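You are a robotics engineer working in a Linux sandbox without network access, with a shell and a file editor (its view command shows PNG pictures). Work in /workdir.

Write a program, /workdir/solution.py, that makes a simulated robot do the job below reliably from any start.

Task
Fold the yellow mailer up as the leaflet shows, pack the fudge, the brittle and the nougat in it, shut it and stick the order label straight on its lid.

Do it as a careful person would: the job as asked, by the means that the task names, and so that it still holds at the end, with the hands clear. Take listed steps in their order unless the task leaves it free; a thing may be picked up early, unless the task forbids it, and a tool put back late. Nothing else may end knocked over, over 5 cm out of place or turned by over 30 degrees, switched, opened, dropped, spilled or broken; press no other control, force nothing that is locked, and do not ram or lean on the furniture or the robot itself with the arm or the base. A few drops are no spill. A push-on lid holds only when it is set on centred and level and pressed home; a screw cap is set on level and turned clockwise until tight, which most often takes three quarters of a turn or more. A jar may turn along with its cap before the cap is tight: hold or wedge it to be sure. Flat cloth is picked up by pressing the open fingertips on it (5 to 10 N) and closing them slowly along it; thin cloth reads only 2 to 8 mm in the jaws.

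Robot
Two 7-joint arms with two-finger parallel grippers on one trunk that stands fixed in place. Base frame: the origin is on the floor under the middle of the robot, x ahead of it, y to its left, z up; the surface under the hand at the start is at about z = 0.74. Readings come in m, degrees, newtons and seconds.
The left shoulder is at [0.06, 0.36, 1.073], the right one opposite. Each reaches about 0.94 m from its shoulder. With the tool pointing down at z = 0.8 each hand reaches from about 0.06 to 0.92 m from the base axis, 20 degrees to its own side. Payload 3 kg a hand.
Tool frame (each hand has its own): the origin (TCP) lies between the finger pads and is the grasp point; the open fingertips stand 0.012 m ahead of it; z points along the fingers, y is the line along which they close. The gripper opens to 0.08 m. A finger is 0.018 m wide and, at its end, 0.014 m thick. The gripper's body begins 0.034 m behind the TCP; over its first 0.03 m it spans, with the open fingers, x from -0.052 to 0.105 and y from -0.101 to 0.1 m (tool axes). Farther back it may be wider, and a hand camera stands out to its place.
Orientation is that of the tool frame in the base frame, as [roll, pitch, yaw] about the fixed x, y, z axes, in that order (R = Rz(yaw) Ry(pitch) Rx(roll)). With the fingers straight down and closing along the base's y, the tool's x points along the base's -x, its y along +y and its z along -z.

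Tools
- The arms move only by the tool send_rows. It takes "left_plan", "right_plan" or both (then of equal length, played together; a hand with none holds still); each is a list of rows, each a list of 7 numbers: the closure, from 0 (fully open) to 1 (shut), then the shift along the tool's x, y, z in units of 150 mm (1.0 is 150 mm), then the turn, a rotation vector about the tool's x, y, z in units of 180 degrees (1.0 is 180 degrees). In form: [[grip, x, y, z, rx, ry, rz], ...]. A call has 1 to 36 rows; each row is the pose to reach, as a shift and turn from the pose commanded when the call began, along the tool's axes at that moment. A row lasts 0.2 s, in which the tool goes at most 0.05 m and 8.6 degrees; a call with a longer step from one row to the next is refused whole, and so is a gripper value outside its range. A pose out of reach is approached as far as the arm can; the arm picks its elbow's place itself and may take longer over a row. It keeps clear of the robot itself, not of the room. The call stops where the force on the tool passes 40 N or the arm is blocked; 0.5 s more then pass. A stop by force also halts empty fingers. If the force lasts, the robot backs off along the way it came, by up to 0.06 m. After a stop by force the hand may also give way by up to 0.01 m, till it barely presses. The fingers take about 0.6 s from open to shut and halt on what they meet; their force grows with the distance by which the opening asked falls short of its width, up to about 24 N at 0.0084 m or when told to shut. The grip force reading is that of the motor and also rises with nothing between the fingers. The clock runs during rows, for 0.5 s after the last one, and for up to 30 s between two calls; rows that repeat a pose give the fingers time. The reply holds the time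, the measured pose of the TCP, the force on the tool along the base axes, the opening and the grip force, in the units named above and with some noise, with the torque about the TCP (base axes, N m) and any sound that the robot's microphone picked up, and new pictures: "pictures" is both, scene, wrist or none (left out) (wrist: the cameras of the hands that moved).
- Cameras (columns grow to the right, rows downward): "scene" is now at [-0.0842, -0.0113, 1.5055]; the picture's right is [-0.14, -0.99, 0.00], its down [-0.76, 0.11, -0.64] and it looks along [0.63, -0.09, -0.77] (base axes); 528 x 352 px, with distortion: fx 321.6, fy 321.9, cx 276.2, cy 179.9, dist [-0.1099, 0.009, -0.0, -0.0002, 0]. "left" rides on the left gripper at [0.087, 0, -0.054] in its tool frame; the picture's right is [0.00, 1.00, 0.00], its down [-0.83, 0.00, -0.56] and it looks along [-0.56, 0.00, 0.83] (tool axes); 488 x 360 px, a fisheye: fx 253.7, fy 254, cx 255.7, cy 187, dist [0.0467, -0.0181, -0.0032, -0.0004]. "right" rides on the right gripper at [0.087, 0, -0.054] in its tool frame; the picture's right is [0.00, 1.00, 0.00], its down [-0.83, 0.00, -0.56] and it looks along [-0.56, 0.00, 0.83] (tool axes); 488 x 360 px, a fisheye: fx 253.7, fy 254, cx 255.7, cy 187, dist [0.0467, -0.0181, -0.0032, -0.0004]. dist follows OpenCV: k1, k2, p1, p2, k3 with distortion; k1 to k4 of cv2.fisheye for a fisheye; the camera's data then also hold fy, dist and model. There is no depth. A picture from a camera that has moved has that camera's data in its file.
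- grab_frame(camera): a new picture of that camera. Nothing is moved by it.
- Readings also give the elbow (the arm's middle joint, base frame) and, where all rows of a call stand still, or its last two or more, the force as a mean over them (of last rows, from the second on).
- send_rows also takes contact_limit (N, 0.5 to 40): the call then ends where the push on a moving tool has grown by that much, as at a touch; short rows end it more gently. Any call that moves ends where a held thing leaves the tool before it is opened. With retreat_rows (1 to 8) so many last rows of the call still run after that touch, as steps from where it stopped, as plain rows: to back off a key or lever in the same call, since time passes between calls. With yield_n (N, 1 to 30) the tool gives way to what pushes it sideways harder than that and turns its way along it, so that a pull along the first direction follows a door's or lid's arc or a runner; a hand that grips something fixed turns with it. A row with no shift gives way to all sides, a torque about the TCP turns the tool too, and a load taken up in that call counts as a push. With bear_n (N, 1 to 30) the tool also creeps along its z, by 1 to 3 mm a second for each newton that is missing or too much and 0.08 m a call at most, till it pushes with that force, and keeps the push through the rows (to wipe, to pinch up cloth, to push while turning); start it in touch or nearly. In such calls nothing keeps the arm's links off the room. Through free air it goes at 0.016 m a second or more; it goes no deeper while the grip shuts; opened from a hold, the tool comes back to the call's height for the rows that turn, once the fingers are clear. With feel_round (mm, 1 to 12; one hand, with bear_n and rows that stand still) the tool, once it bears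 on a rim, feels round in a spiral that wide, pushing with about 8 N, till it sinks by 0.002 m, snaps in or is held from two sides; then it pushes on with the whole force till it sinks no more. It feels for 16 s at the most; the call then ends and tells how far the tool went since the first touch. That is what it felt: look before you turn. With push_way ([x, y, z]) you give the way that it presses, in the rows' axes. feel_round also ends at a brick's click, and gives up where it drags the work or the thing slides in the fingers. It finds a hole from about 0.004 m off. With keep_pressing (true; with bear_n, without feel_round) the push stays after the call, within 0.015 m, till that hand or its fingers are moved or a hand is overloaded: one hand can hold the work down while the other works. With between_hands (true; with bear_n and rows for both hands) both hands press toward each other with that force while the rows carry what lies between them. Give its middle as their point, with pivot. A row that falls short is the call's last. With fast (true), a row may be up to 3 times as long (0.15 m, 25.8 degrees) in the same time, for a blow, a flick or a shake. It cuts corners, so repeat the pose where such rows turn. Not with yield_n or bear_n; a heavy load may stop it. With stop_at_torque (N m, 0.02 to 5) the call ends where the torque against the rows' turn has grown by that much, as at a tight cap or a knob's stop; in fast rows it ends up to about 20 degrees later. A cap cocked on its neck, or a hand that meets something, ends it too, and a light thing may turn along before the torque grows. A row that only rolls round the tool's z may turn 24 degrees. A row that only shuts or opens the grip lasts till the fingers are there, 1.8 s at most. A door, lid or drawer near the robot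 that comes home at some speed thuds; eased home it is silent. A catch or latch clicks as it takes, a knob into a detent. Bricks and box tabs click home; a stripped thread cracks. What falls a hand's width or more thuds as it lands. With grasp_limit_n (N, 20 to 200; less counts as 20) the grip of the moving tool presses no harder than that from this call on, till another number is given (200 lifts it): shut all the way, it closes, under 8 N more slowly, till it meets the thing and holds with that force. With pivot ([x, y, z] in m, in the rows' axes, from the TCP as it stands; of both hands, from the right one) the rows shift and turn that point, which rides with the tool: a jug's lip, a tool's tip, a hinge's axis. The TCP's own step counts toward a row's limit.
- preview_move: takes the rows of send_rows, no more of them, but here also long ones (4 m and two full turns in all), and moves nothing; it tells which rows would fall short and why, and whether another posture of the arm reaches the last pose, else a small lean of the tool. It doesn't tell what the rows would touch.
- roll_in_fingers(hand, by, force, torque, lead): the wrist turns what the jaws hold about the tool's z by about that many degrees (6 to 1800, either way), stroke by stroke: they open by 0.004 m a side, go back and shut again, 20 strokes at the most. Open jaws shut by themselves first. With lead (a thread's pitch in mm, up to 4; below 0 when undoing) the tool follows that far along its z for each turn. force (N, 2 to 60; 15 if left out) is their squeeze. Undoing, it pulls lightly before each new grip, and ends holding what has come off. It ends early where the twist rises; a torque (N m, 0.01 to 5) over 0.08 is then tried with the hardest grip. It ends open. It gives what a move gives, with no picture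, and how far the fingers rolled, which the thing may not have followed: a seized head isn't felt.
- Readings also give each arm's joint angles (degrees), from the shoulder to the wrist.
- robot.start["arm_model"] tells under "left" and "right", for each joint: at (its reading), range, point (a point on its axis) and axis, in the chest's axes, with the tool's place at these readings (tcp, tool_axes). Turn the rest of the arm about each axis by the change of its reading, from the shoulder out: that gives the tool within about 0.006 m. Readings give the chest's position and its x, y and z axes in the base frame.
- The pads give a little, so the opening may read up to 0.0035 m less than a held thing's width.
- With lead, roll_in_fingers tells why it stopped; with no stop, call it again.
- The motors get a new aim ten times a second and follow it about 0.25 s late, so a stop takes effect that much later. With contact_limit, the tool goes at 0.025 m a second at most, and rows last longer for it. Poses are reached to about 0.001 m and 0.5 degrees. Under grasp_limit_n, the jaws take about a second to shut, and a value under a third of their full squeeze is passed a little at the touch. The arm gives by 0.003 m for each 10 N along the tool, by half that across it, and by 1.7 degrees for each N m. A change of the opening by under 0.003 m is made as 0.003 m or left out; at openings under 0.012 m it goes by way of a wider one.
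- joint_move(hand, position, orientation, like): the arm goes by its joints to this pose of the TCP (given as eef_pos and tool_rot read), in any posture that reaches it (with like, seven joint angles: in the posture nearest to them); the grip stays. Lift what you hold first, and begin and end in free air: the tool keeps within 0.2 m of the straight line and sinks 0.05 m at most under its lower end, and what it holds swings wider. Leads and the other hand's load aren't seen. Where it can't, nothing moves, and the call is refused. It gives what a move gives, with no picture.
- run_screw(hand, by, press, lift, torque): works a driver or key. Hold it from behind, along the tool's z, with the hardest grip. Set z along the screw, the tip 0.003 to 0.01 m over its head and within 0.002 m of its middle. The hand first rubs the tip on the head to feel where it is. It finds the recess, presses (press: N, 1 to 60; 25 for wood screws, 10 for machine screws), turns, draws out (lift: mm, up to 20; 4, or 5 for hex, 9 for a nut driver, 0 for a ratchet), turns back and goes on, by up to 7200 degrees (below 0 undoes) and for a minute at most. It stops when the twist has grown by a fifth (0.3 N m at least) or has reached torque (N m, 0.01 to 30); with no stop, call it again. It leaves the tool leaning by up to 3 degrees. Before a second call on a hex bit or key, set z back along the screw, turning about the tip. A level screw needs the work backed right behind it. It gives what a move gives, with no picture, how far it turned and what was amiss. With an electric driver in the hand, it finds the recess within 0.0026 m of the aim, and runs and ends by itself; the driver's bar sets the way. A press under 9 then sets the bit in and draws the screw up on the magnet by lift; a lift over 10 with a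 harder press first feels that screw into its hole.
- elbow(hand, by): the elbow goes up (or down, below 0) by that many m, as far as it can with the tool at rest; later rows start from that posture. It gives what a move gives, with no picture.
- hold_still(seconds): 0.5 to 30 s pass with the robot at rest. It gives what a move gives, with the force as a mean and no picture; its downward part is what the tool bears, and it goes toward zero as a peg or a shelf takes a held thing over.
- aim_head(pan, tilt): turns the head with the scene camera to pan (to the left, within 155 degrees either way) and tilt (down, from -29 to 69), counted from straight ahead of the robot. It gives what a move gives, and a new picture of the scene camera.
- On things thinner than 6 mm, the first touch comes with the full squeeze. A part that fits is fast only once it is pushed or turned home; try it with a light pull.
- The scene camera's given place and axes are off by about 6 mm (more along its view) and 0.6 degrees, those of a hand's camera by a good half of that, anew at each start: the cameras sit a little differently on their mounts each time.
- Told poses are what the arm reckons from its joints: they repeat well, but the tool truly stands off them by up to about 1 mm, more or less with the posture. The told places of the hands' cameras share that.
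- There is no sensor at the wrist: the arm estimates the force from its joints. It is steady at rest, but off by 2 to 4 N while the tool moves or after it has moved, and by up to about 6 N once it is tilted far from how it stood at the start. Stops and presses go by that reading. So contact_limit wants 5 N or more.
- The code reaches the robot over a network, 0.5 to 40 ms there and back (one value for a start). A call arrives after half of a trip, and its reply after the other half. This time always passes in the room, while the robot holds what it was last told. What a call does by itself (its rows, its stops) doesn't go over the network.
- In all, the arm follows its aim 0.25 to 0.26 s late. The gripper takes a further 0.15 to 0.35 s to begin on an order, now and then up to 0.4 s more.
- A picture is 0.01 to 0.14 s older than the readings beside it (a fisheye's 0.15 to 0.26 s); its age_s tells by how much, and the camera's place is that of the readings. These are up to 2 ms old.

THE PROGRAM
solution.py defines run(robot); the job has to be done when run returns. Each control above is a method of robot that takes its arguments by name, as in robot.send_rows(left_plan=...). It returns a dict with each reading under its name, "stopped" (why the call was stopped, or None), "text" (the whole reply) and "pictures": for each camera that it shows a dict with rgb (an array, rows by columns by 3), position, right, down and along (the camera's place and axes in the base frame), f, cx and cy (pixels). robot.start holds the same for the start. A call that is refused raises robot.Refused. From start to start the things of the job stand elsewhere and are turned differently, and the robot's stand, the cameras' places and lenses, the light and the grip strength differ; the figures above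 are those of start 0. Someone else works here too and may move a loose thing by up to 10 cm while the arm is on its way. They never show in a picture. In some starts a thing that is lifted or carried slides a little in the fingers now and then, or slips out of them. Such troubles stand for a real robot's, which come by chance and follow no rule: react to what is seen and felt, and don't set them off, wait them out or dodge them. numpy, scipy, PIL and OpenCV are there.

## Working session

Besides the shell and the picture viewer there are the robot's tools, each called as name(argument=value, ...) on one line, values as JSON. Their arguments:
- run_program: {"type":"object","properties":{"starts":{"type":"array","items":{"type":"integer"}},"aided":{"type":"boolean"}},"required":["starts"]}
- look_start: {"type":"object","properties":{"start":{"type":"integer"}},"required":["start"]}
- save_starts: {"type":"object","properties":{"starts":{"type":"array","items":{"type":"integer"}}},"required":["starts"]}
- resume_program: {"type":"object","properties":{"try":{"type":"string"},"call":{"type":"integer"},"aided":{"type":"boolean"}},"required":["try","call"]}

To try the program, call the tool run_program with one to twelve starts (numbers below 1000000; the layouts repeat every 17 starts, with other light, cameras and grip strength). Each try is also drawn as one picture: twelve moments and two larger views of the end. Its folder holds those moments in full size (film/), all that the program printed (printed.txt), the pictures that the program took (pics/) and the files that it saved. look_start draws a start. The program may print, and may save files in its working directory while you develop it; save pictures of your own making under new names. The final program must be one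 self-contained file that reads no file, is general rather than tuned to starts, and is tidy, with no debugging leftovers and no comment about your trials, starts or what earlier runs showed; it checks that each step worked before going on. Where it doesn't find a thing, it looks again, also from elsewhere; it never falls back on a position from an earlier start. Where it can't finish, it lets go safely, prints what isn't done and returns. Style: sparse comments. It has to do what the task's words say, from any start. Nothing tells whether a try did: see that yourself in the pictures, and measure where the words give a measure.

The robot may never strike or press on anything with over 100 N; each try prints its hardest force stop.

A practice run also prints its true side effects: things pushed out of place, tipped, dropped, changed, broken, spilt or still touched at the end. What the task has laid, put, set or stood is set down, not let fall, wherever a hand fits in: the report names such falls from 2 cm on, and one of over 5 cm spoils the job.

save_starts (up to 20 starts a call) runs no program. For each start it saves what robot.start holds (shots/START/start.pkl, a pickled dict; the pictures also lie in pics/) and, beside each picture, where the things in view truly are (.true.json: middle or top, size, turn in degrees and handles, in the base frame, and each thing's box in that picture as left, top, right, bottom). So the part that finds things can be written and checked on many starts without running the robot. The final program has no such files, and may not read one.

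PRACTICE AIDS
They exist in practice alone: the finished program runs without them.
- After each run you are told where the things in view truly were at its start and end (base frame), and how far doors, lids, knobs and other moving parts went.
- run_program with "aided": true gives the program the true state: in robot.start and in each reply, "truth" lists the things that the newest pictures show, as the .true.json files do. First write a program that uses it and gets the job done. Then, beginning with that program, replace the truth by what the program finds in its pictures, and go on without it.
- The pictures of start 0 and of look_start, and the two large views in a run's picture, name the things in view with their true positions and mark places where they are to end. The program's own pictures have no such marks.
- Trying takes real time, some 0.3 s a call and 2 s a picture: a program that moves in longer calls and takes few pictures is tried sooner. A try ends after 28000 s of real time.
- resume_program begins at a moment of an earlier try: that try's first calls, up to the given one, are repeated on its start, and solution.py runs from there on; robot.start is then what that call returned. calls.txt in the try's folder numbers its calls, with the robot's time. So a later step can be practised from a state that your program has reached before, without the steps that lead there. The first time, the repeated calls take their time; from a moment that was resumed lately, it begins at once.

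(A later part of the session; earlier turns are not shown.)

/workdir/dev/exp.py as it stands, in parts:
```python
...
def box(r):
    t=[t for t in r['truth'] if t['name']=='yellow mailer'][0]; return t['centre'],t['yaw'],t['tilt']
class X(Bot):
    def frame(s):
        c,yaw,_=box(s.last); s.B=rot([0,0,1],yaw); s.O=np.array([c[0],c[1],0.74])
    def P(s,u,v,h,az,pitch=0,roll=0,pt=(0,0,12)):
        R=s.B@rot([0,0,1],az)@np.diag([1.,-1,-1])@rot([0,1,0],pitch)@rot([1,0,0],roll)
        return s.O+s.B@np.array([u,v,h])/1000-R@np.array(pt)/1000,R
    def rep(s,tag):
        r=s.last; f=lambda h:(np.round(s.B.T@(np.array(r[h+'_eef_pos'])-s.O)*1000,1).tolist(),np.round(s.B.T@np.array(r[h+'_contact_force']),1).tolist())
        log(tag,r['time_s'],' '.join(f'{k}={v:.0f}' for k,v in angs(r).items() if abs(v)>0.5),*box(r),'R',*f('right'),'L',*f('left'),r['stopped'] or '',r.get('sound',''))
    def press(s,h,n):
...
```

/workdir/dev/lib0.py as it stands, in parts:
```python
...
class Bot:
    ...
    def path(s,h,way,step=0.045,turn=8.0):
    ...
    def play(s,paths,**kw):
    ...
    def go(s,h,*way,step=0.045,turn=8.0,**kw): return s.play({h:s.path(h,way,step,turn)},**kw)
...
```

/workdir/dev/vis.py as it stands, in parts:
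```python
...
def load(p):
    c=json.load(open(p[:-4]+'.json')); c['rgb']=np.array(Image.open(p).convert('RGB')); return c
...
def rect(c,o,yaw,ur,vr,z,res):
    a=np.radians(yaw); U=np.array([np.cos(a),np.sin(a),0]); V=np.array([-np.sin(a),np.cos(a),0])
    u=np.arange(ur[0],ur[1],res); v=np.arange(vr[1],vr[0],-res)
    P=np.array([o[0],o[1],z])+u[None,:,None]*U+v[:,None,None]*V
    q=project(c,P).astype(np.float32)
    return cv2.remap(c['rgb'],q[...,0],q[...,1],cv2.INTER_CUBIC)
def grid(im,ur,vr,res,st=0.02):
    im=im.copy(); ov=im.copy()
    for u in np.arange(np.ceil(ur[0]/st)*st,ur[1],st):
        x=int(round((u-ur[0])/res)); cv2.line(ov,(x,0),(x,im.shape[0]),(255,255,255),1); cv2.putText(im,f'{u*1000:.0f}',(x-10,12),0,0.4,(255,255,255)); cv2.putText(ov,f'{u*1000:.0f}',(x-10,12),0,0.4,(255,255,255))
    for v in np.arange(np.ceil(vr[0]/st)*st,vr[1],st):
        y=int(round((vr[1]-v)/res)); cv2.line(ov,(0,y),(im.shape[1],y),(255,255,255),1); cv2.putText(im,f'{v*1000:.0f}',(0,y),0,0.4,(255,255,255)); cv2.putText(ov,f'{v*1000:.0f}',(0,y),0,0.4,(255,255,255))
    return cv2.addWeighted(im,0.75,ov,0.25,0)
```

resume_program(try="018_start16", call=46, aided=true)

```text
start 16: the program ran to its end; ended at 163 s after 17 calls; force stops 4, the hardest at 49 N; side effects: sw box is still touched; sw box front is still touched; picture: runs/019_start16/film.png
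truly, at the start (base frame, m): yellow mailer middle [0.526, -0.074, 0.741], turned -32.0 degrees; fudge middle [0.608, 0.236, 0.748], turned 21.0 degrees; yellow mailer inside top [0.528, -0.071, 0.743], turned -32.0 degrees; brittle middle [0.72, 0.244, 0.748], turned 122.0 degrees; nougat middle [0.488, 0.343, 0.748], turned -16.0 degrees; order label middle [0.619, -0.331, 0.815], turned -86.0 degrees; yellow mailer right front ear middle [0.582, -0.212, 0.741], turned to -0.0 degrees (shut 90.0, open 0.0); yellow mailer right outer wall middle [0.634, -0.142, 0.741], turned to -0.0 degrees (shut 90.0, open 0.0); yellow mailer front wall middle [0.479, -0.149, 0.741], turned to 0.0 degrees (shut 90.0, open 0.0); yellow mailer right wall top middle [0.662, -0.16, 0.741], turned to 0.0 degrees (shut 90.0, open 0.0); yellow mailer left lid wing middle [0.528, 0.133, 0.741], turned to 0.0 degrees (shut 90.0, open 0.0); label feeder middle [0.662, -0.328, 0.777], turned -86.0 degrees; yellow mailer right inner wall middle [0.69, -0.177, 0.741], turned to 0.0 degrees (shut 90.0, open 0.0); yellow mailer right back ear middle [0.675, -0.065, 0.741], turned to 0.0 degrees (shut 90.0, open 0.0); yellow mailer left back ear middle [0.47, 0.064, 0.741], turned to 0.0 degrees (shut 90.0, open 0.0); yellow mailer back wall middle [0.573, 0.001, 0.741], turned to -0.0 degrees (shut 90.0, open 0.0)
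truly, at the end (base frame, m): yellow mailer middle [0.555, -0.084, 0.741], turned -29.0 degrees; fudge middle [0.608, 0.236, 0.748], turned 21.0 degrees; yellow mailer inside top [0.557, -0.081, 0.743], turned -29.0 degrees; brittle middle [0.72, 0.244, 0.748], turned 122.0 degrees; nougat middle [0.488, 0.343, 0.748], turned -16.0 degrees; order label middle [0.619, -0.331, 0.815], turned -86.0 degrees; yellow mailer left inner wall middle [0.462, -0.032, 0.836], turned to 0.8 degrees (shut 90.0, open 0.0); yellow mailer left wall top middle [0.464, -0.034, 0.804], turned to 0.7 degrees (shut 90.0, open 0.0); yellow mailer right outer wall middle [0.667, -0.146, 0.742], turned to 0.1 degrees (shut 90.0, open 0.0); yellow mailer left outer wall middle [0.467, -0.035, 0.771], turned to 84.2 degrees (shut 90.0, open 0.0); yellow mailer front wall middle [0.512, -0.161, 0.742], turned to 0.0 degrees (shut 90.0, open 0.0); yellow mailer back wall middle [0.598, -0.007, 0.741], turned to -0.0 degrees (shut 90.0, open 0.0); yellow mailer right front ear middle [0.619, -0.219, 0.742], turned to 0.1 degrees (shut 90.0, open 0.0); yellow mailer right wall top middle [0.696, -0.162, 0.742], turned to 0.0 degrees (shut 90.0, open 0.0); yellow mailer left front ear middle [0.407, -0.102, 0.742], turned to 0.0 degrees (shut 90.0, open 0.0); yellow mailer right back ear middle [0.703, -0.067, 0.742], turned to 0.1 degrees (shut 90.0, open 0.0)
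truly, parts that move: yellow mailer right front ear turns from 90 (shut) to 0 (open) degrees: -0 at the start, -0 to 0.1 on the way, 0.1 at the end; yellow mailer right outer wall turns from 90 (shut) to 0 (open) degrees: -0 at the start, -0 to 0.1 on the way, 0.1 at the end; yellow mailer front wall turns from 90 (shut) to 0 (open) degrees: 0 at the start, 0 to 0 on the way, 0 at the end; yellow mailer right wall top turns from 90 (shut) to 0 (open) degrees: 0 at the start, 0 to 0 on the way, 0 at the end; yellow mailer left lid wing turns from 90 (shut) to 0 (open) degrees: 0 at the start, 0 to 0 on the way, 0 at the end; yellow mailer right inner wall turns from 90 (shut) to 0 (open) degrees: 0 at the start, 0 to 0 on the way, 0 at the end; yellow mailer right back ear turns from 90 (shut) to 0 (open) degrees: 0 at the start, 0 to 0.1 on the way, 0.1 at the end; yellow mailer left back ear turns from 90 (shut) to 0 (open) degrees: 0 at the start, 0 to 0 on the way, 0 at the end
```

```bash
cd /workdir; cat runs/019*/log.txt; cat > dev/e16.py <<'EOF'
def run(robot):
    b=X(robot); b.frame(); P=b.P; rep=b.rep
    yaw=box(b.last)[1]
    if yaw==-76:
        Q=lambda d,h:P(162+d+9,0,h,0); L=60; ax=0; H=lambda h:P(10,0,h,180); key='riw'
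    else:
        Q=lambda d,h:P(80,-59-d-14,h,0); L=58.5; ax=1; H=lambda h:P(-40,0,h,180); key='fw'
    b.play({'left':b.path('left',[(*H(100),0.0)]),'right':b.path('right',[(*Q(L+10,100),1.0)])})
    b.go('left',H(10),H(7),H(4),H(2),H(-1),H(-4)); rep('hold')
    for dep in (1.5,3):
        b.frame()
        b.go('right',Q(L+5,12),Q(L+5,5),Q(L+5,2.5),Q(L+5,1),Q(L+5,0)); rep('down')
        b.go('right',Q(L+5,0.5),Q(L+2.5,0.5),Q(L+1,0.5)); rep('pre')
        b.go('right',Q(L,0.5),Q(L-dep,0.5)); rep('push')
        for h in (2,4,6,9,12,16,20,25,30):
            b.go('right',Q(np.sqrt(L*L-h*h)-dep,h+0.5)); rep('h%d'%h)
        b.go('right',Q(L+5,25))
EOF
cat dev/lib0.py dev/exp.py dev/e16.py > solution.py; sed -i "s/f'{k}={v:.0f}'/f'{k}={v:.1f}'/" dev/exp.py; cat dev/lib0.py dev/exp.py dev/e16.py > solution.py
```

```text
up140 93.3 lwt=3 liw=1 low=141 [0.533, -0.075, 0.741] -31.0 0 R [-67.8, 1.6, 16.7] [6.1, 4.2, 31.2] L [48.9, 19.8, 58.6] [2.1, -1.1, 1.8]  
off 95.6 liw=1 lwt=2 low=79 [0.533, -0.075, 0.741] -31.0 0 R [-67.8, 1.6, 16.7] [5.9, 4.3, 31.1] L [155.2, 19.4, 77.1] [-0.1, 0.0, -0.6]  
up140 123.5 lwt=4 liw=1 low=141 [0.533, -0.075, 0.741] -31.0 0 R [-68.2, 1.1, 16.6] [5.4, 2.8, 30.7] L [48.0, 19.3, 58.8] [1.4, 0.2, 2.2]  
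off 125.8 liw=1 lwt=2 low=84 [0.533, -0.075, 0.741] -31.0 0 R [-68.2, 1.1, 16.6] [4.8, 3.1, 30.5] L [155.8, 19.9, 77.2] [-1.2, 0.9, -1.1]  
flat22 128.7 lwt=1 low=143 liw=1 [0.533, -0.075, 0.741] -31.0 0 R [-68.2, 1.1, 16.6] [4.1, 2.8, 29.8] L [67.7, 20.0, 43.7] [7.2, -4.9, 33.5]  
off 131.0 liw=1 lwt=1 low=84 [0.533, -0.075, 0.741] -31.0 0 R [-68.3, 1.1, 16.6] [5.0, 3.9, 31.1] L [155.4, 20.1, 77.5] [-1.0, 0.2, -1.2]  
flat14 133.8 lwt=1 low=141 liw=1 [0.536, -0.076, 0.741] -31.0 0 R [-69.6, 1.0, 17.1] [0.8, 0.7, 5.6] L [66.4, 19.5, 45.5] [2.0, -0.3, 7.4] stopped in row 12 (left hand): the force on the tool passed its limit at 45 N (the readings are from after the stop); the commanded pose is now the measured one 
off 136.1 lwt=1 liw=1 low=84 [0.538, -0.077, 0.741] -31.0 0 R [-69.9, 1.0, 17.1] [0.4, 0.0, 4.5] L [155.3, 20.3, 75.0] [-1.1, 0.3, -1.0]  
flat10 138.8 low=140 lwt=1 liw=1 [0.542, -0.079, 0.741] -30.0 0 R [-70.4, 0.9, 17.3] [-0.0, -2.5, 2.2] L [65.9, 20.2, 41.6] [-0.3, 0.1, 4.3] stopped in row 11 (left hand): the force on the tool passed its limit at 49 N (the readings are from after the stop); the commanded pose is now the measured one 
off 141.1 liw=1 lwt=1 low=84 [0.544, -0.08, 0.741] -30.0 0 R [-70.6, 1.0, 17.2] [0.0, -1.6, 4.1] L [155.8, 20.5, 75.8] [-1.1, 0.1, -1.4]  
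flat7 143.9 low=139 lwt=1 liw=1 [0.548, -0.082, 0.741] -30.0 0 R [-70.2, 1.3, 17.2] [1.9, -0.8, 4.7] L [65.4, 20.8, 36.3] [0.0, -0.4, 3.8] stopped in row 12 (left hand): the force on the tool passed its limit at 47 N (the readings are from after the stop); the commanded pose is now the measured one 
off 147.0 liw=1 lwt=1 low=84 [0.55, -0.082, 0.741] -30.0 0 R [-70.4, 1.1, 17.2] [1.8, -1.5, 4.4] L [155.4, 20.6, 76.4] [0.0, 0.1, -1.2]  
flat4 150.0 low=139 lwt=1 liw=1 [0.552, -0.083, 0.741] -29.0 0 R [-70.3, 1.4, 17.2] [0.5, -0.3, 3.4] L [67.3, 21.3, 31.1] [1.0, -0.7, 4.5] stopped in row 12 (left hand): the force on the tool passed its limit at 44 N (the readings are from after the stop); the commanded pose is now the measured one 
off 152.3 liw=1 lwt=1 low=84 [0.555, -0.084, 0.741] -29.0 0 R [-70.5, 1.0, 17.2] [-0.0, -0.7, 4.1] L [154.6, 19.8, 75.7] [-0.1, 0.2, -1.1]  
wait 162.8 liw=1 lwt=1 low=84 [0.555, -0.084, 0.741] -29.0 0 R [-70.5, 1.0, 17.2] [0.1, -1.1, 4.1] L [154.3, 19.9, 75.7] [-0.2, 0.3, -1.1]  
```

run_program(starts=[6,14], aided=true)

```text
start 6: the program ran to its end; ended at 27 s after 28 calls; force stops 0; side effects: sw box is still touched; picture: runs/020_start6/film.png
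truly, at the start (base frame, m): yellow mailer middle [0.479, -0.021, 0.741], turned -76.0 degrees; fudge middle [0.636, 0.371, 0.748], turned 168.0 degrees; yellow mailer inside top [0.483, -0.02, 0.743], turned -76.0 degrees; brittle middle [0.42, 0.389, 0.748], turned 137.0 degrees; nougat middle [0.687, 0.223, 0.748], turned -11.0 degrees; order label middle [0.699, -0.276, 0.815], turned -83.0 degrees; yellow mailer right outer wall middle [0.51, -0.145, 0.741], turned to -0.0 degrees (shut 90.0, open 0.0); yellow mailer right wall top middle [0.518, -0.177, 0.741], turned to 0.0 degrees (shut 90.0, open 0.0); yellow mailer right back ear middle [0.593, -0.117, 0.741], turned to 0.0 degrees (shut 90.0, open 0.0); yellow mailer right inner wall middle [0.526, -0.209, 0.741], turned to 0.0 degrees (shut 90.0, open 0.0); yellow mailer right front ear middle [0.424, -0.16, 0.741], turned to -0.0 degrees (shut 90.0, open 0.0); yellow mailer back wall middle [0.565, 0.0, 0.741], turned to -0.0 degrees (shut 90.0, open 0.0); yellow mailer front wall middle [0.394, -0.043, 0.741], turned to 0.0 degrees (shut 90.0, open 0.0); yellow mailer right lid wing middle [0.677, -0.084, 0.741], turned to 0.0 degrees (shut 90.0, open 0.0); yellow mailer lid middle [0.649, 0.022, 0.741], turned to -0.0 degrees (shut 90.0, open 0.0); yellow mailer left outer wall middle [0.448, 0.103, 0.741], turned to -0.0 degrees (shut 90.0, open 0.0)
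truly, at the end (base frame, m): yellow mailer middle [0.479, -0.021, 0.741], turned -76.0 degrees; fudge middle [0.636, 0.371, 0.748], turned 168.0 degrees; yellow mailer inside top [0.483, -0.02, 0.743], turned -76.0 degrees; brittle middle [0.42, 0.389, 0.748], turned 137.0 degrees; nougat middle [0.687, 0.223, 0.748], turned -11.0 degrees; order label middle [0.699, -0.276, 0.815], turned -83.0 degrees; yellow mailer right inner wall middle [0.527, -0.209, 0.742], turned to 0.2 degrees (shut 90.0, open 0.0); yellow mailer right wall top middle [0.519, -0.177, 0.742], turned to 0.2 degrees (shut 90.0, open 0.0); yellow mailer back wall middle [0.565, 0.0, 0.741], turned to 0.0 degrees (shut 90.0, open 0.0); yellow mailer front wall middle [0.394, -0.043, 0.742], turned to 0.0 degrees (shut 90.0, open 0.0); yellow mailer right outer wall middle [0.511, -0.145, 0.742], turned to 0.0 degrees (shut 90.0, open 0.0); yellow mailer left outer wall middle [0.448, 0.103, 0.742], turned to 0.0 degrees (shut 90.0, open 0.0); yellow mailer right back ear middle [0.594, -0.117, 0.742], turned to 0.0 degrees (shut 90.0, open 0.0); yellow mailer right front ear middle [0.424, -0.16, 0.742], turned to 0.0 degrees (shut 90.0, open 0.0); yellow mailer left back ear middle [0.534, 0.117, 0.742], turned to 0.0 degrees (shut 90.0, open 0.0); yellow mailer left front ear middle [0.365, 0.075, 0.742], turned to 0.0 degrees (shut 90.0, open 0.0)
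truly, parts that move: yellow mailer right outer wall turns from 90 (shut) to 0 (open) degrees: -0 at the start, -0 to 3.1 on the way, 0 at the end; yellow mailer right wall top turns from 90 (shut) to 0 (open) degrees: 0 at the start, 0 to 14.9 on the way, 0.2 at the end; yellow mailer right back ear turns from 90 (shut) to 0 (open) degrees: 0 at the start, 0 to 0 on the way, 0 at the end; yellow mailer right inner wall turns from 90 (shut) to 0 (open) degrees: 0 at the start, 0 to 14.8 on the way, 0.2 at the end; yellow mailer right front ear turns from 90 (shut) to 0 (open) degrees: -0 at the start, -0 to -0 on the way, 0 at the end; yellow mailer back wall turns from 90 (shut) to 0 (open) degrees: -0 at the start, -0 to -0 on the way, 0 at the end; yellow mailer front wall turns from 90 (shut) to 0 (open) degrees: 0 at the start, 0 to 0 on the way, 0 at the end; yellow mailer right lid wing turns from 90 (shut) to 0 (open) degrees: 0 at the start, 0 to 0 on the way, 0 at the end

start 14: the program ran to its end; ended at 28 s after 28 calls; force stops 0; side effects: sw box is still touched; picture: runs/020_start14/film.png
truly, at the start (base frame, m): yellow mailer middle [0.534, 0.005, 0.741], turned -74.0 degrees; fudge middle [0.683, 0.345, 0.748], turned 5.0 degrees; yellow mailer inside top [0.538, 0.006, 0.743], turned -74.0 degrees; brittle middle [0.585, 0.244, 0.748], turned -4.0 degrees; nougat middle [0.494, 0.308, 0.748], turned -106.0 degrees; order label middle [0.578, -0.385, 0.815], turned -61.0 degrees; yellow mailer right front ear middle [0.483, -0.136, 0.741], turned to -0.0 degrees (shut 90.0, open 0.0); yellow mailer right outer wall middle [0.569, -0.118, 0.741], turned to -0.0 degrees (shut 90.0, open 0.0); yellow mailer right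 wall top middle [0.578, -0.15, 0.741], turned to 0.0 degrees (shut 90.0, open 0.0); yellow mailer right inner wall middle [0.587, -0.181, 0.741], turned to 0.0 degrees (shut 90.0, open 0.0); yellow mailer left inner wall middle [0.481, 0.191, 0.741], turned to 0.0 degrees (shut 90.0, open 0.0); yellow mailer left back ear middle [0.585, 0.145, 0.741], turned to 0.0 degrees (shut 90.0, open 0.0); yellow mailer left wall top middle [0.49, 0.159, 0.741], turned to 0.0 degrees (shut 90.0, open 0.0); yellow mailer front wall middle [0.449, -0.019, 0.741], turned to 0.0 degrees (shut 90.0, open 0.0); yellow mailer right back ear middle [0.651, -0.088, 0.741], turned to 0.0 degrees (shut 90.0, open 0.0); yellow mailer left lid wing middle [0.674, 0.158, 0.741], turned to 0.0 degrees (shut 90.0, open 0.0)
truly, at the end (base frame, m): yellow mailer middle [0.536, 0.004, 0.741], turned -73.0 degrees; fudge middle [0.683, 0.345, 0.748], turned 5.0 degrees; yellow mailer inside top [0.54, 0.005, 0.743], turned -73.0 degrees; brittle middle [0.585, 0.244, 0.748], turned -4.0 degrees; nougat middle [0.494, 0.308, 0.748], turned -106.0 degrees; order label middle [0.578, -0.385, 0.815], turned -61.0 degrees; yellow mailer right front ear middle [0.487, -0.137, 0.742], turned to 0.0 degrees (shut 90.0, open 0.0); yellow mailer left outer wall middle [0.5, 0.127, 0.742], turned to 0.0 degrees (shut 90.0, open 0.0); yellow mailer front wall middle [0.452, -0.021, 0.742], turned to 0.0 degrees (shut 90.0, open 0.0); yellow mailer back wall middle [0.621, 0.029, 0.741], turned to 0.0 degrees (shut 90.0, open 0.0); yellow mailer left front ear middle [0.418, 0.096, 0.742], turned to 0.0 degrees (shut 90.0, open 0.0); yellow mailer left back ear middle [0.585, 0.145, 0.742], turned to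 0.0 degrees (shut 90.0, open 0.0); yellow mailer left wall top middle [0.49, 0.158, 0.742], turned to -0.0 degrees (shut 90.0, open 0.0); yellow mailer right outer wall middle [0.572, -0.118, 0.742], turned to 0.0 degrees (shut 90.0, open 0.0); yellow mailer left inner wall middle [0.481, 0.189, 0.742], turned to -0.0 degrees (shut 90.0, open 0.0); yellow mailer right wall top middle [0.582, -0.15, 0.742], turned to -0.0 degrees (shut 90.0, open 0.0)
truly, parts that move: yellow mailer right front ear turns from 90 (shut) to 0 (open) degrees: -0 at the start, -0 to -0 on the way, 0 at the end; yellow mailer right outer wall turns from 90 (shut) to 0 (open) degrees: -0 at the start, -0 to -0 on the way, 0 at the end; yellow mailer right wall top turns from 90 (shut) to 0 (open) degrees: 0 at the start, 0 to 0 on the way, -0 at the end; yellow mailer right inner wall turns from 90 (shut) to 0 (open) degrees: 0 at the start, 0 to 0 on the way, 0 at the end; yellow mailer left inner wall turns from 90 (shut) to 0 (open) degrees: 0 at the start, 0 to 0 on the way, -0 at the end; yellow mailer left back ear turns from 90 (shut) to 0 (open) degrees: 0 at the start, 0 to 0 on the way, 0 at the end; yellow mailer left wall top turns from 90 (shut) to 0 (open) degrees: 0 at the start, 0 to 0 on the way, -0 at the end; yellow mailer front wall turns from 90 (shut) to 0 (open) degrees: 0 at the start, 0 to 9.1 on the way, 0 at the end
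```

```bash
cd /workdir; cut -c1-150 runs/020_start6/log.txt; echo; cut -c1-150 runs/020_start14/log.txt
```

```text
hold 5.4  [0.479, -0.021, 0.741] -76.0 0 R [241.0, -0.5, 112.1] [0.4, -0.7, -0.3] L [10.6, 0.3, 15.2] [-6.8, -2.2, 17.4]  
down 7.2  [0.479, -0.021, 0.741] -76.0 0 R [236.4, -0.4, 12.2] [-0.3, 0.7, 0.4] L [10.7, 0.4, 15.2] [-6.5, -1.8, 17.4]  
pre 8.3  [0.479, -0.021, 0.741] -76.0 0 R [232.3, -0.1, 12.9] [-0.0, 0.3, -0.2] L [10.8, 0.4, 15.2] [-6.0, -1.6, 17.0]  
push 9.2  [0.479, -0.021, 0.741] -76.0 0 R [230.6, -0.2, 13.0] [2.0, -0.2, -0.2] L [10.8, 0.4, 15.2] [-6.4, -1.7, 17.5]  
h2 9.9 row=0.9 [0.479, -0.021, 0.741] -76.0 0 R [230.6, -0.2, 15.0] [3.6, -0.2, -0.1] L [10.8, 0.4, 15.2] [-6.4, -1.5, 17.2]  
h4 10.6 row=1.4 [0.479, -0.021, 0.741] -76.0 0 R [230.6, -0.2, 16.6] [3.4, -1.1, -0.4] L [10.8, 0.4, 15.2] [-6.4, -1.5, 17.1]  
h6 11.3 rwt=0.8 row=0.7 [0.479, -0.021, 0.741] -76.0 0 R [230.1, 0.1, 19.4] [-0.2, -0.4, -0.2] L [10.8, 0.4, 15.2] [-5.8, -1.3, 16.7]  
h9 12.0 rwt=0.8 row=0.7 [0.479, -0.021, 0.741] -76.0 0 R [228.7, -0.0, 21.6] [0.1, -0.4, -0.6] L [10.8, 0.4, 15.2] [-6.4, -1.6, 17.4]  
h12 12.7 rwt=0.8 row=0.7 [0.479, -0.021, 0.741] -76.0 0 R [228.6, -0.6, 24.3] [0.4, -0.4, -1.0] L [10.8, 0.4, 15.2] [-6.1, -1.7, 17.2]  
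h16 13.4 rwt=0.8 row=0.7 [0.479, -0.021, 0.741] -76.0 0 R [227.5, -0.1, 28.5] [0.8, -0.5, -0.6] L [10.8, 0.4, 15.2] [-5.9, -1.4, 16.7]  
h20 14.2 rwt=0.8 row=0.7 [0.479, -0.021, 0.741] -76.0 0 R [226.2, -0.0, 32.6] [0.4, -0.3, -0.2] L [10.8, 0.4, 15.2] [-5.8, -1.3, 16.9]  
h25 14.9 rwt=0.8 row=0.7 [0.479, -0.021, 0.741] -76.0 0 R [224.3, -0.4, 37.6] [-0.1, -0.7, -0.7] L [10.8, 0.5, 15.2] [-6.1, -2.0, 17.5]  
h30 15.6 rwt=0.8 row=0.7 [0.479, -0.021, 0.741] -76.0 0 R [221.4, -0.6, 42.3] [-0.3, -0.0, 0.0] L [10.8, 0.5, 15.2] [-6.4, -1.5, 17.3]  
down 17.8 rwt=0.8 row=0.7 [0.479, -0.021, 0.741] -76.0 0 R [235.8, -0.4, 12.5] [-0.5, 0.6, -0.2] L [10.8, 0.5, 15.2] [-5.9, -1.3, 16.8]  
pre 18.9 rwt=0.8 row=0.7 [0.479, -0.021, 0.741] -76.0 0 R [232.0, -0.3, 12.7] [-0.1, 1.2, 0.1] L [10.8, 0.5, 15.2] [-6.0, -1.6, 17.4]  
push 19.8 rwt=0.8 row=0.6 [0.479, -0.021, 0.741] -76.0 0 R [230.7, -0.4, 13.0] [4.9, 0.9, -0.2] L [10.8, 0.5, 15.2] [-6.3, -1.5, 17.3]  
h2 20.5 rwt=0.8 row=1.2 [0.479, -0.021, 0.741] -76.0 0 R [230.6, -0.3, 14.1] [6.8, 1.0, -0.8] L [10.8, 0.5, 15.2] [-6.3, -1.5, 17.1]  
h4 21.2 rwt=0.8 row=2.3 [0.479, -0.021, 0.741] -76.0 0 R [230.4, -0.1, 16.4] [6.7, 0.6, -0.5] L [10.8, 0.5, 15.2] [-6.3, -1.6, 17.3]  
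h6 21.9 riw=1.2 rwt=1.5 row=2.7 [0.479, -0.021, 0.741] -76.0 0 R [230.3, -0.3, 19.2] [6.5, 0.1, -0.3] L [10.8, 0.5, 15.2] [-6.0, -1.5, 17.0]  
h9 22.7 riw=2.6 rwt=2.9 row=2.7 [0.479, -0.021, 0.741] -76.0 0 R [230.0, -0.1, 22.0] [6.2, 0.1, 0.1] L [10.8, 0.5, 15.2] [-6.2, -1.6, 17.3]  
h12 23.4 riw=3.9 rwt=4.3 row=2.8 [0.479, -0.021, 0.741] -76.0 0 R [229.5, -0.0, 24.8] [6.2, -0.2, 0.2] L [10.8, 0.5, 15.2] [-6.3, -1.5, 17.4]  
h16 24.1 riw=5.8 rwt=6.1 row=3.0 [0.479, -0.021, 0.741] -76.0 0 R [228.8, -0.3, 29.0] [6.5, 1.0, 0.7] L [10.8, 0.5, 15.2] [-6.1, -1.3, 16.9]  
h20 24.8 riw=7.5 rwt=7.7 row=3.1 [0.479, -0.021, 0.741] -76.0 0 R [227.9, -0.3, 32.8] [7.7, 0.2, 0.2] L [10.8, 0.5, 15.2] [-6.1, -1.2, 16.9]  
h25 25.5 riw=11.8 rwt=12.0 row=2.0 [0.479, -0.021, 0.741] -76.0 0 R [225.3, -0.2, 38.7] [6.9, -0.9, 1.2] L [10.8, 0.5, 15.2] [-6.2, -1.2, 16.8]  
h30 26.2 riw=14.8 rwt=14.9 row=1.6 [0.479, -0.021, 0.741] -76.0 0 R [222.6, -0.2, 43.7] [6.5, 1.4, 1.2] L [10.8, 0.5, 15.2] [-6.3, -1.6, 17.3]  

hold 5.5  [0.534, 0.005, 0.741] -74.0 0 R [80.1, -142.0, 112.3] [0.1, 0.2, 0.1] L [-40.1, -0.4, 15.6] [-6.5, -6.4, 19.2]  
down 7.2  [0.534, 0.005, 0.741] -74.0 0 R [80.3, -137.1, 12.5] [-0.5, 0.2, 0.7] L [-39.9, -0.1, 15.6] [-5.7, -5.5, 18.6]  
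pre 8.4  [0.534, 0.005, 0.741] -74.0 0 R [80.1, -133.3, 13.1] [-0.4, 0.2, -0.8] L [-39.9, -0.1, 15.6] [-5.6, -5.7, 18.8]  
push 9.3  [0.534, 0.005, 0.741] -74.0 0 R [80.1, -131.1, 12.7] [-0.9, -1.2, -0.9] L [-39.8, -0.0, 15.6] [-5.1, -5.5, 18.7]  
h2 10.1 fw=1.2 [0.535, 0.004, 0.741] -74.0 0 R [80.3, -130.6, 14.1] [-1.0, -1.4, -1.5] L [-39.7, 0.2, 15.5] [-4.8, -5.1, 18.8]  
h4 10.8 fw=3.1 [0.535, 0.004, 0.741] -74.0 0 R [80.8, -130.5, 15.8] [-1.5, -1.2, -2.3] L [-39.5, 0.4, 15.5] [-4.4, -4.6, 18.3]  
h6 11.6 fw=3.7 [0.535, 0.004, 0.741] -74.0 0 R [80.0, -130.1, 18.3] [-0.9, -1.4, -2.4] L [-39.5, 0.4, 15.5] [-4.3, -4.2, 17.7]  
h9 12.3 fw=0.8 [0.535, 0.004, 0.741] -74.0 0 R [79.8, -129.0, 22.4] [-1.1, -0.1, -1.3] L [-39.5, 0.5, 15.5] [-4.8, -5.0, 19.5]  
h12 13.1 fw=0.8 [0.535, 0.004, 0.741] -74.0 0 R [80.3, -128.9, 24.7] [-0.9, 0.4, -1.0] L [-39.5, 0.5, 15.5] [-4.4, -4.4, 18.1]  
h16 13.8 fw=0.8 [0.535, 0.004, 0.741] -74.0 0 R [80.2, -128.3, 28.7] [-0.5, 1.0, -0.6] L [-39.5, 0.5, 15.5] [-4.3, -4.5, 18.3]  
h20 14.6 fw=0.8 [0.535, 0.004, 0.741] -74.0 0 R [80.4, -126.4, 32.7] [-0.1, 0.8, -0.7] L [-39.5, 0.5, 15.5] [-4.6, -4.8, 18.8]  
h25 15.3 fw=0.8 [0.535, 0.004, 0.741] -74.0 0 R [80.2, -124.8, 37.9] [-0.6, 0.3, -1.1] L [-39.5, 0.5, 15.5] [-4.1, -4.6, 18.5]  
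h30 16.0 fw=0.8 [0.535, 0.004, 0.741] -74.0 0 R [79.6, -122.5, 42.9] [0.1, -0.2, -1.5] L [-39.5, 0.5, 15.5] [-4.1, -4.4, 18.0]  
down 18.3 fw=0.8 [0.535, 0.004, 0.741] -74.0 0 R [79.7, -137.2, 12.6] [0.9, 0.2, 2.2] L [-40.7, -0.2, 15.5] [-4.4, -4.4, 18.2]  
pre 19.5 fw=0.8 [0.535, 0.004, 0.741] -74.0 0 R [79.5, -132.6, 13.2] [0.5, -0.5, 0.2] L [-40.7, -0.2, 15.5] [-4.5, -4.3, 18.3]  
push 20.4 fw=0.6 [0.535, 0.004, 0.741] -74.0 0 R [80.4, -130.7, 12.5] [-0.4, -3.9, 0.5] L [-40.7, -0.1, 15.5] [-4.1, -3.9, 18.0]  
h2 21.2 fw=1.7 [0.535, 0.004, 0.741] -74.0 0 R [80.2, -130.3, 13.9] [-0.2, -2.6, -1.1] L [-40.6, -0.0, 15.5] [-4.0, -3.8, 17.9]  
h4 21.9 fw=3.6 [0.535, 0.004, 0.741] -74.0 0 R [80.4, -130.1, 15.7] [-0.6, -2.4, -1.7] L [-40.5, 0.2, 15.7] [-3.9, -3.5, 17.8]  
h6 22.7 fw=5.4 [0.535, 0.004, 0.741] -74.0 0 R [80.7, -129.9, 17.5] [-0.5, -3.0, -2.7] L [-40.5, 0.3, 15.7] [-3.4, -3.7, 17.4]  
h9 23.4 fw=7.9 [0.536, 0.004, 0.741] -74.0 0 R [80.9, -129.2, 20.3] [0.3, -2.6, -3.0] L [-40.4, 0.3, 15.7] [-3.3, -3.2, 17.6]  
h12 24.2 fw=9.1 [0.536, 0.004, 0.741] -73.0 0 R [81.0, -128.4, 22.9] [0.1, -2.5, -2.7] L [-40.3, 0.6, 15.7] [-2.5, -1.9, 17.7]  
h16 24.9  [0.536, 0.004, 0.741] -73.0 0 R [80.2, -126.6, 28.6] [-0.2, 0.4, -1.2] L [-40.3, 0.6, 15.7] [-2.1, -1.7, 17.0]  
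h20 25.6  [0.536, 0.004, 0.741] -73.0 0 R [79.9, -125.7, 33.2] [0.2, 0.6, -0.7] L [-40.3, 0.6, 15.7] [-2.1, -2.4, 18.0]  
h25 26.5  [0.536, 0.004, 0.741] -73.0 0 R [80.5, -123.3, 37.4] [-1.5, 0.4, 1.3] L [-40.4, 0.8, 15.5] [-2.3, -2.3, 17.9]  
h30 27.3  [0.536, 0.004, 0.741] -73.0 0 R [79.5, -120.3, 42.5] [-0.9, -0.4, 0.1] L [-40.4, 0.8, 15.5] [-3.2, -1.9, 18.2]  
```

```bash
cd /workdir; cat > dev/r.py <<'EOF'
import sys; sys.path.insert(0,'dev')
from vis import *
T={t['name']:t for t in json.load(open('shots/13/pics/000_scene.true.json'))['things']}
m=T['yellow mailer']; print(m['centre'],m['yaw'])
c=load('runs/003_start13/pics/012_right.png'); c2=load('runs/003_start13/pics/011_right.png')
ur=(-0.01,0.24); vr=(-0.13,0.30); res=0.0004
a=grid(rect(c,m['centre'],m['yaw'],ur,vr,0.7428,res),ur,vr,res); b=grid(rect(c2,m['centre'],m['yaw'],ur,vr,0.7428,res),ur,vr,res)
c3=load('runs/003_start13/pics/014_right.png'); d=grid(rect(c3,m['centre'],m['yaw'],ur,vr,0.7428,res),ur,vr,res)
Image.fromarray(np.hstack([a,b,d])).save('v/a.png')
EOF
python dev/r.py; python -c "
import os
os.environ['MUJOCO_GL']='osmesa'
import mujoco
m=mujoco.MjModel.from_xml_string('<mujoco><worldbody><geom size=\"1\"/></worldbody></mujoco>'); r=mujoco.Renderer(m); print('ok')" 2>&1 | tail -1; python -c "
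import os
os.environ['MUJOCO_GL']='egl'
import mujoco
m=mujoco.MjModel.from_xml_string('<mujoco><worldbody><geom size=\"1\"/></worldbody></mujoco>'); r=mujoco.Renderer(m); print('ok')" 2>&1 | tail -1
```

```text
[0.513, -0.006, 0.741] -80.0
AttributeError: 'NoneType' object has no attribute 'glGetError'
AttributeError: 'NoneType' object has no attribute 'eglQueryString'
```

View /workdir/v/a.png

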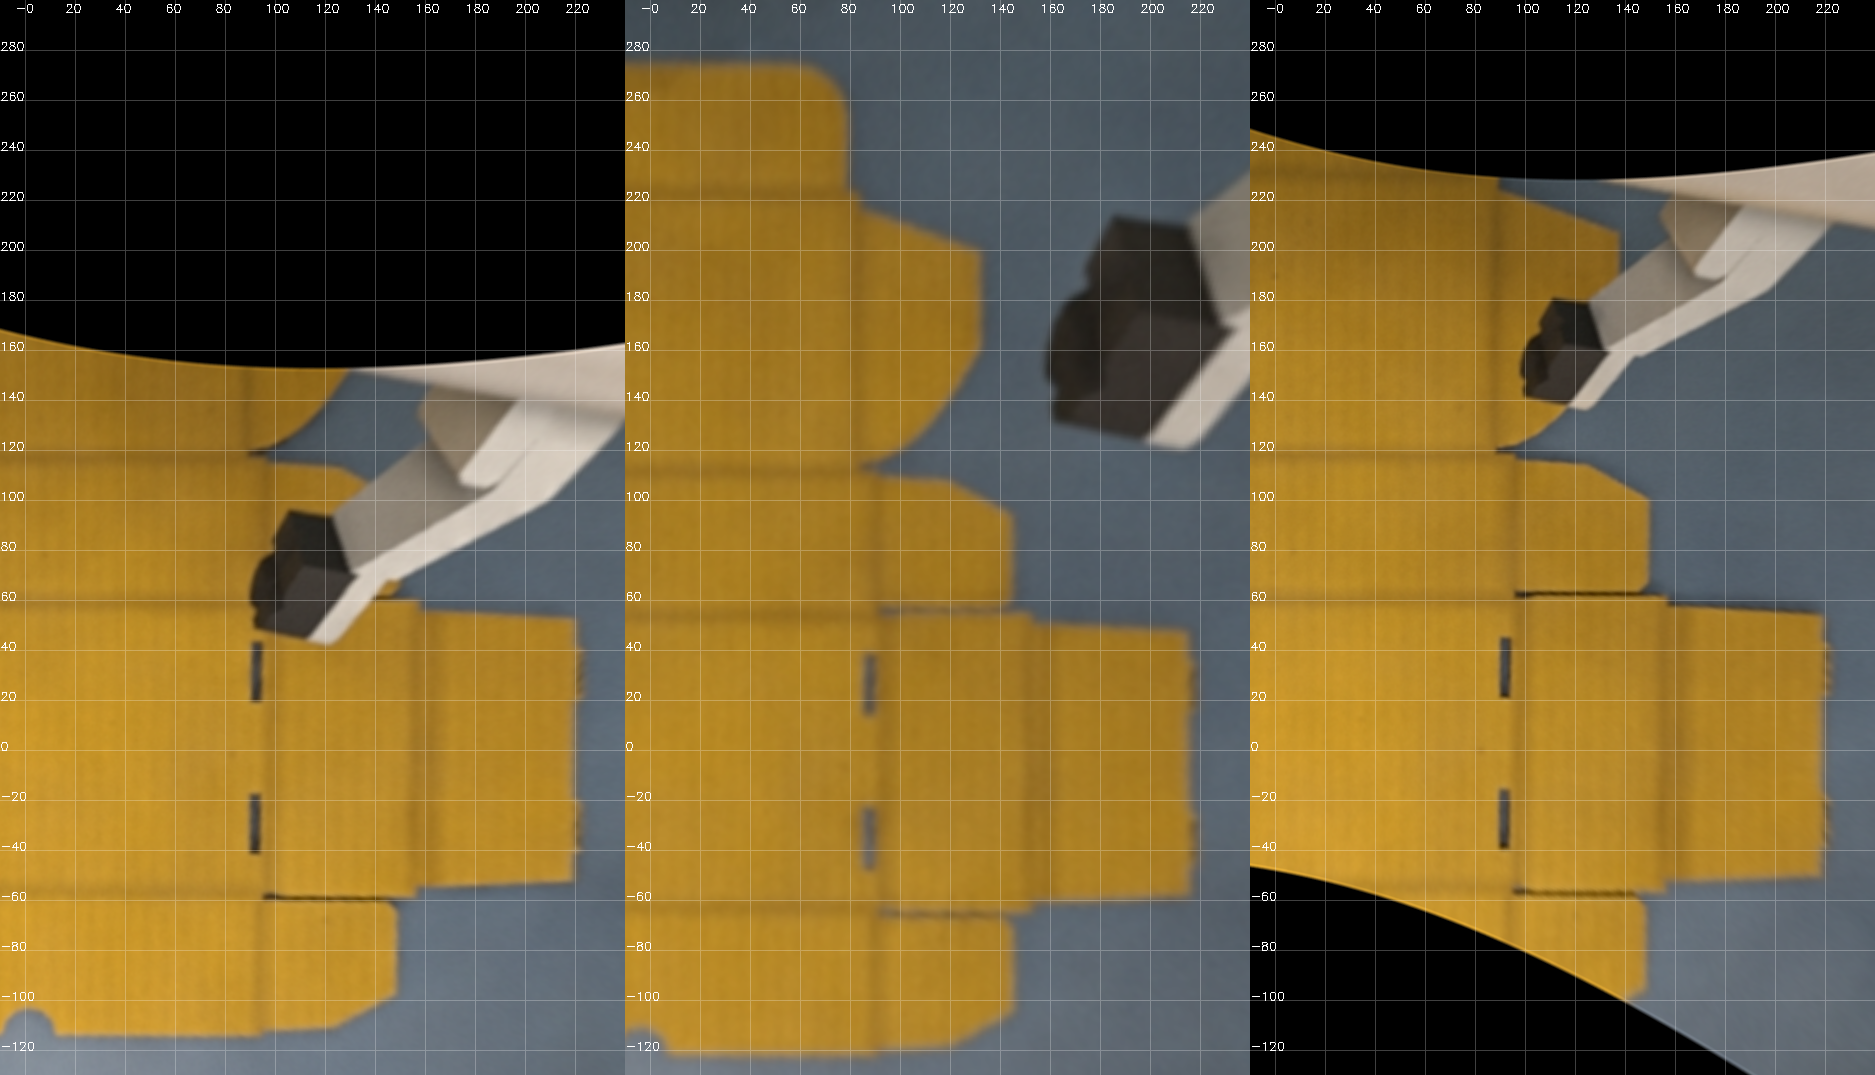

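```bash
cd /workdir; python - <<'EOF'
import json,numpy as np,collections
D=collections.defaultdict(lambda:collections.defaultdict(list))
for i in range(17):
    T={}
    for c in ('scene','left','right'):
        for t in json.load(open(f'shots/{i}/pics/000_{c}.true.json'))['things']: T[t['name']]=t
    m=T['yellow mailer']; a=np.radians(m['yaw']); c=np.array(m['centre'][:2])
    # refine yaw from lid-side points
    num=[]
    for n,t in T.items():
        if n in('yellow mailer lid','yellow mailer tuck flap','yellow mailer right inner wall','yellow mailer left inner wall'):
            d=np.array(t['centre'][:2])-c; b=np.arctan2(d[1],d[0])-a; num.append((b+np.pi/4)%(np.pi/2)-np.pi/4)
    if num: a+=np.mean(num)
    R=np.array([[np.cos(a),np.sin(a)],[-np.sin(a),np.cos(a)]])
    for n,t in T.items():
        if n.startswith('yellow mailer ') and 'pivot' in t:
            k=n[14:].replace('left ','').replace('right ','')
            for f in ('centre','pivot'): D[k][f].append(np.abs(R@(np.array(t[f][:2])-c))*1000)
            if 'handles' in t: D[k]['h'].append(np.abs(R@(np.array(t['handles'][0][:2])-c))*1000)
            D[k]['so']=[t['shut_open']]
for k,d in D.items(): print(k,len(d['centre']),{f:np.round(np.mean(v,0),1).tolist() for f,v in d.items()})
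EOF
```

```text
inner wall 26 {'centre': [193.3, 0.2], 'pivot': [164.1, 0.2], 'h': [214.4, 0.3], 'so': [90.0, 0.0]}
back ear 22 {'centre': [121.2, 87.2], 'pivot': [94.9, 89.4], 'h': [141.9, 83.3], 'so': [90.0, 0.0]}
lid wing 18 {'centre': [108.8, 176.8], 'pivot': [87.0, 173.9], 'h': [129.0, 189.0], 'so': [90.0, 0.0]}
wall top 25 {'centre': [160.9, 0.3], 'pivot': [157.4, 0.4], 'so': [90.0, 0.0]}
outer wall 21 {'centre': [128.0, 0.3], 'pivot': [98.3, 0.3], 'so': [90.0, 0.0]}
front ear 18 {'centre': [121.0, 87.2], 'pivot': [94.9, 89.1], 'h': [141.8, 83.2], 'so': [90.0, 0.0]}
lid 8 {'centre': [0.2, 175.7], 'pivot': [0.2, 118.4], 'so': [90.0, 0.0]}
tuck flap 6 {'centre': [0.1, 259.1], 'pivot': [0.4, 232.7], 'h': [0.4, 276.9], 'so': [90.0, 0.0]}
front wall 9 {'centre': [0.3, 88.2], 'pivot': [0.5, 58.9], 'so': [90.0, 0.0]}
back wall 6 {'centre': [0.3, 88.9], 'pivot': [0.4, 58.9], 'so': [90.0, 0.0]}
```

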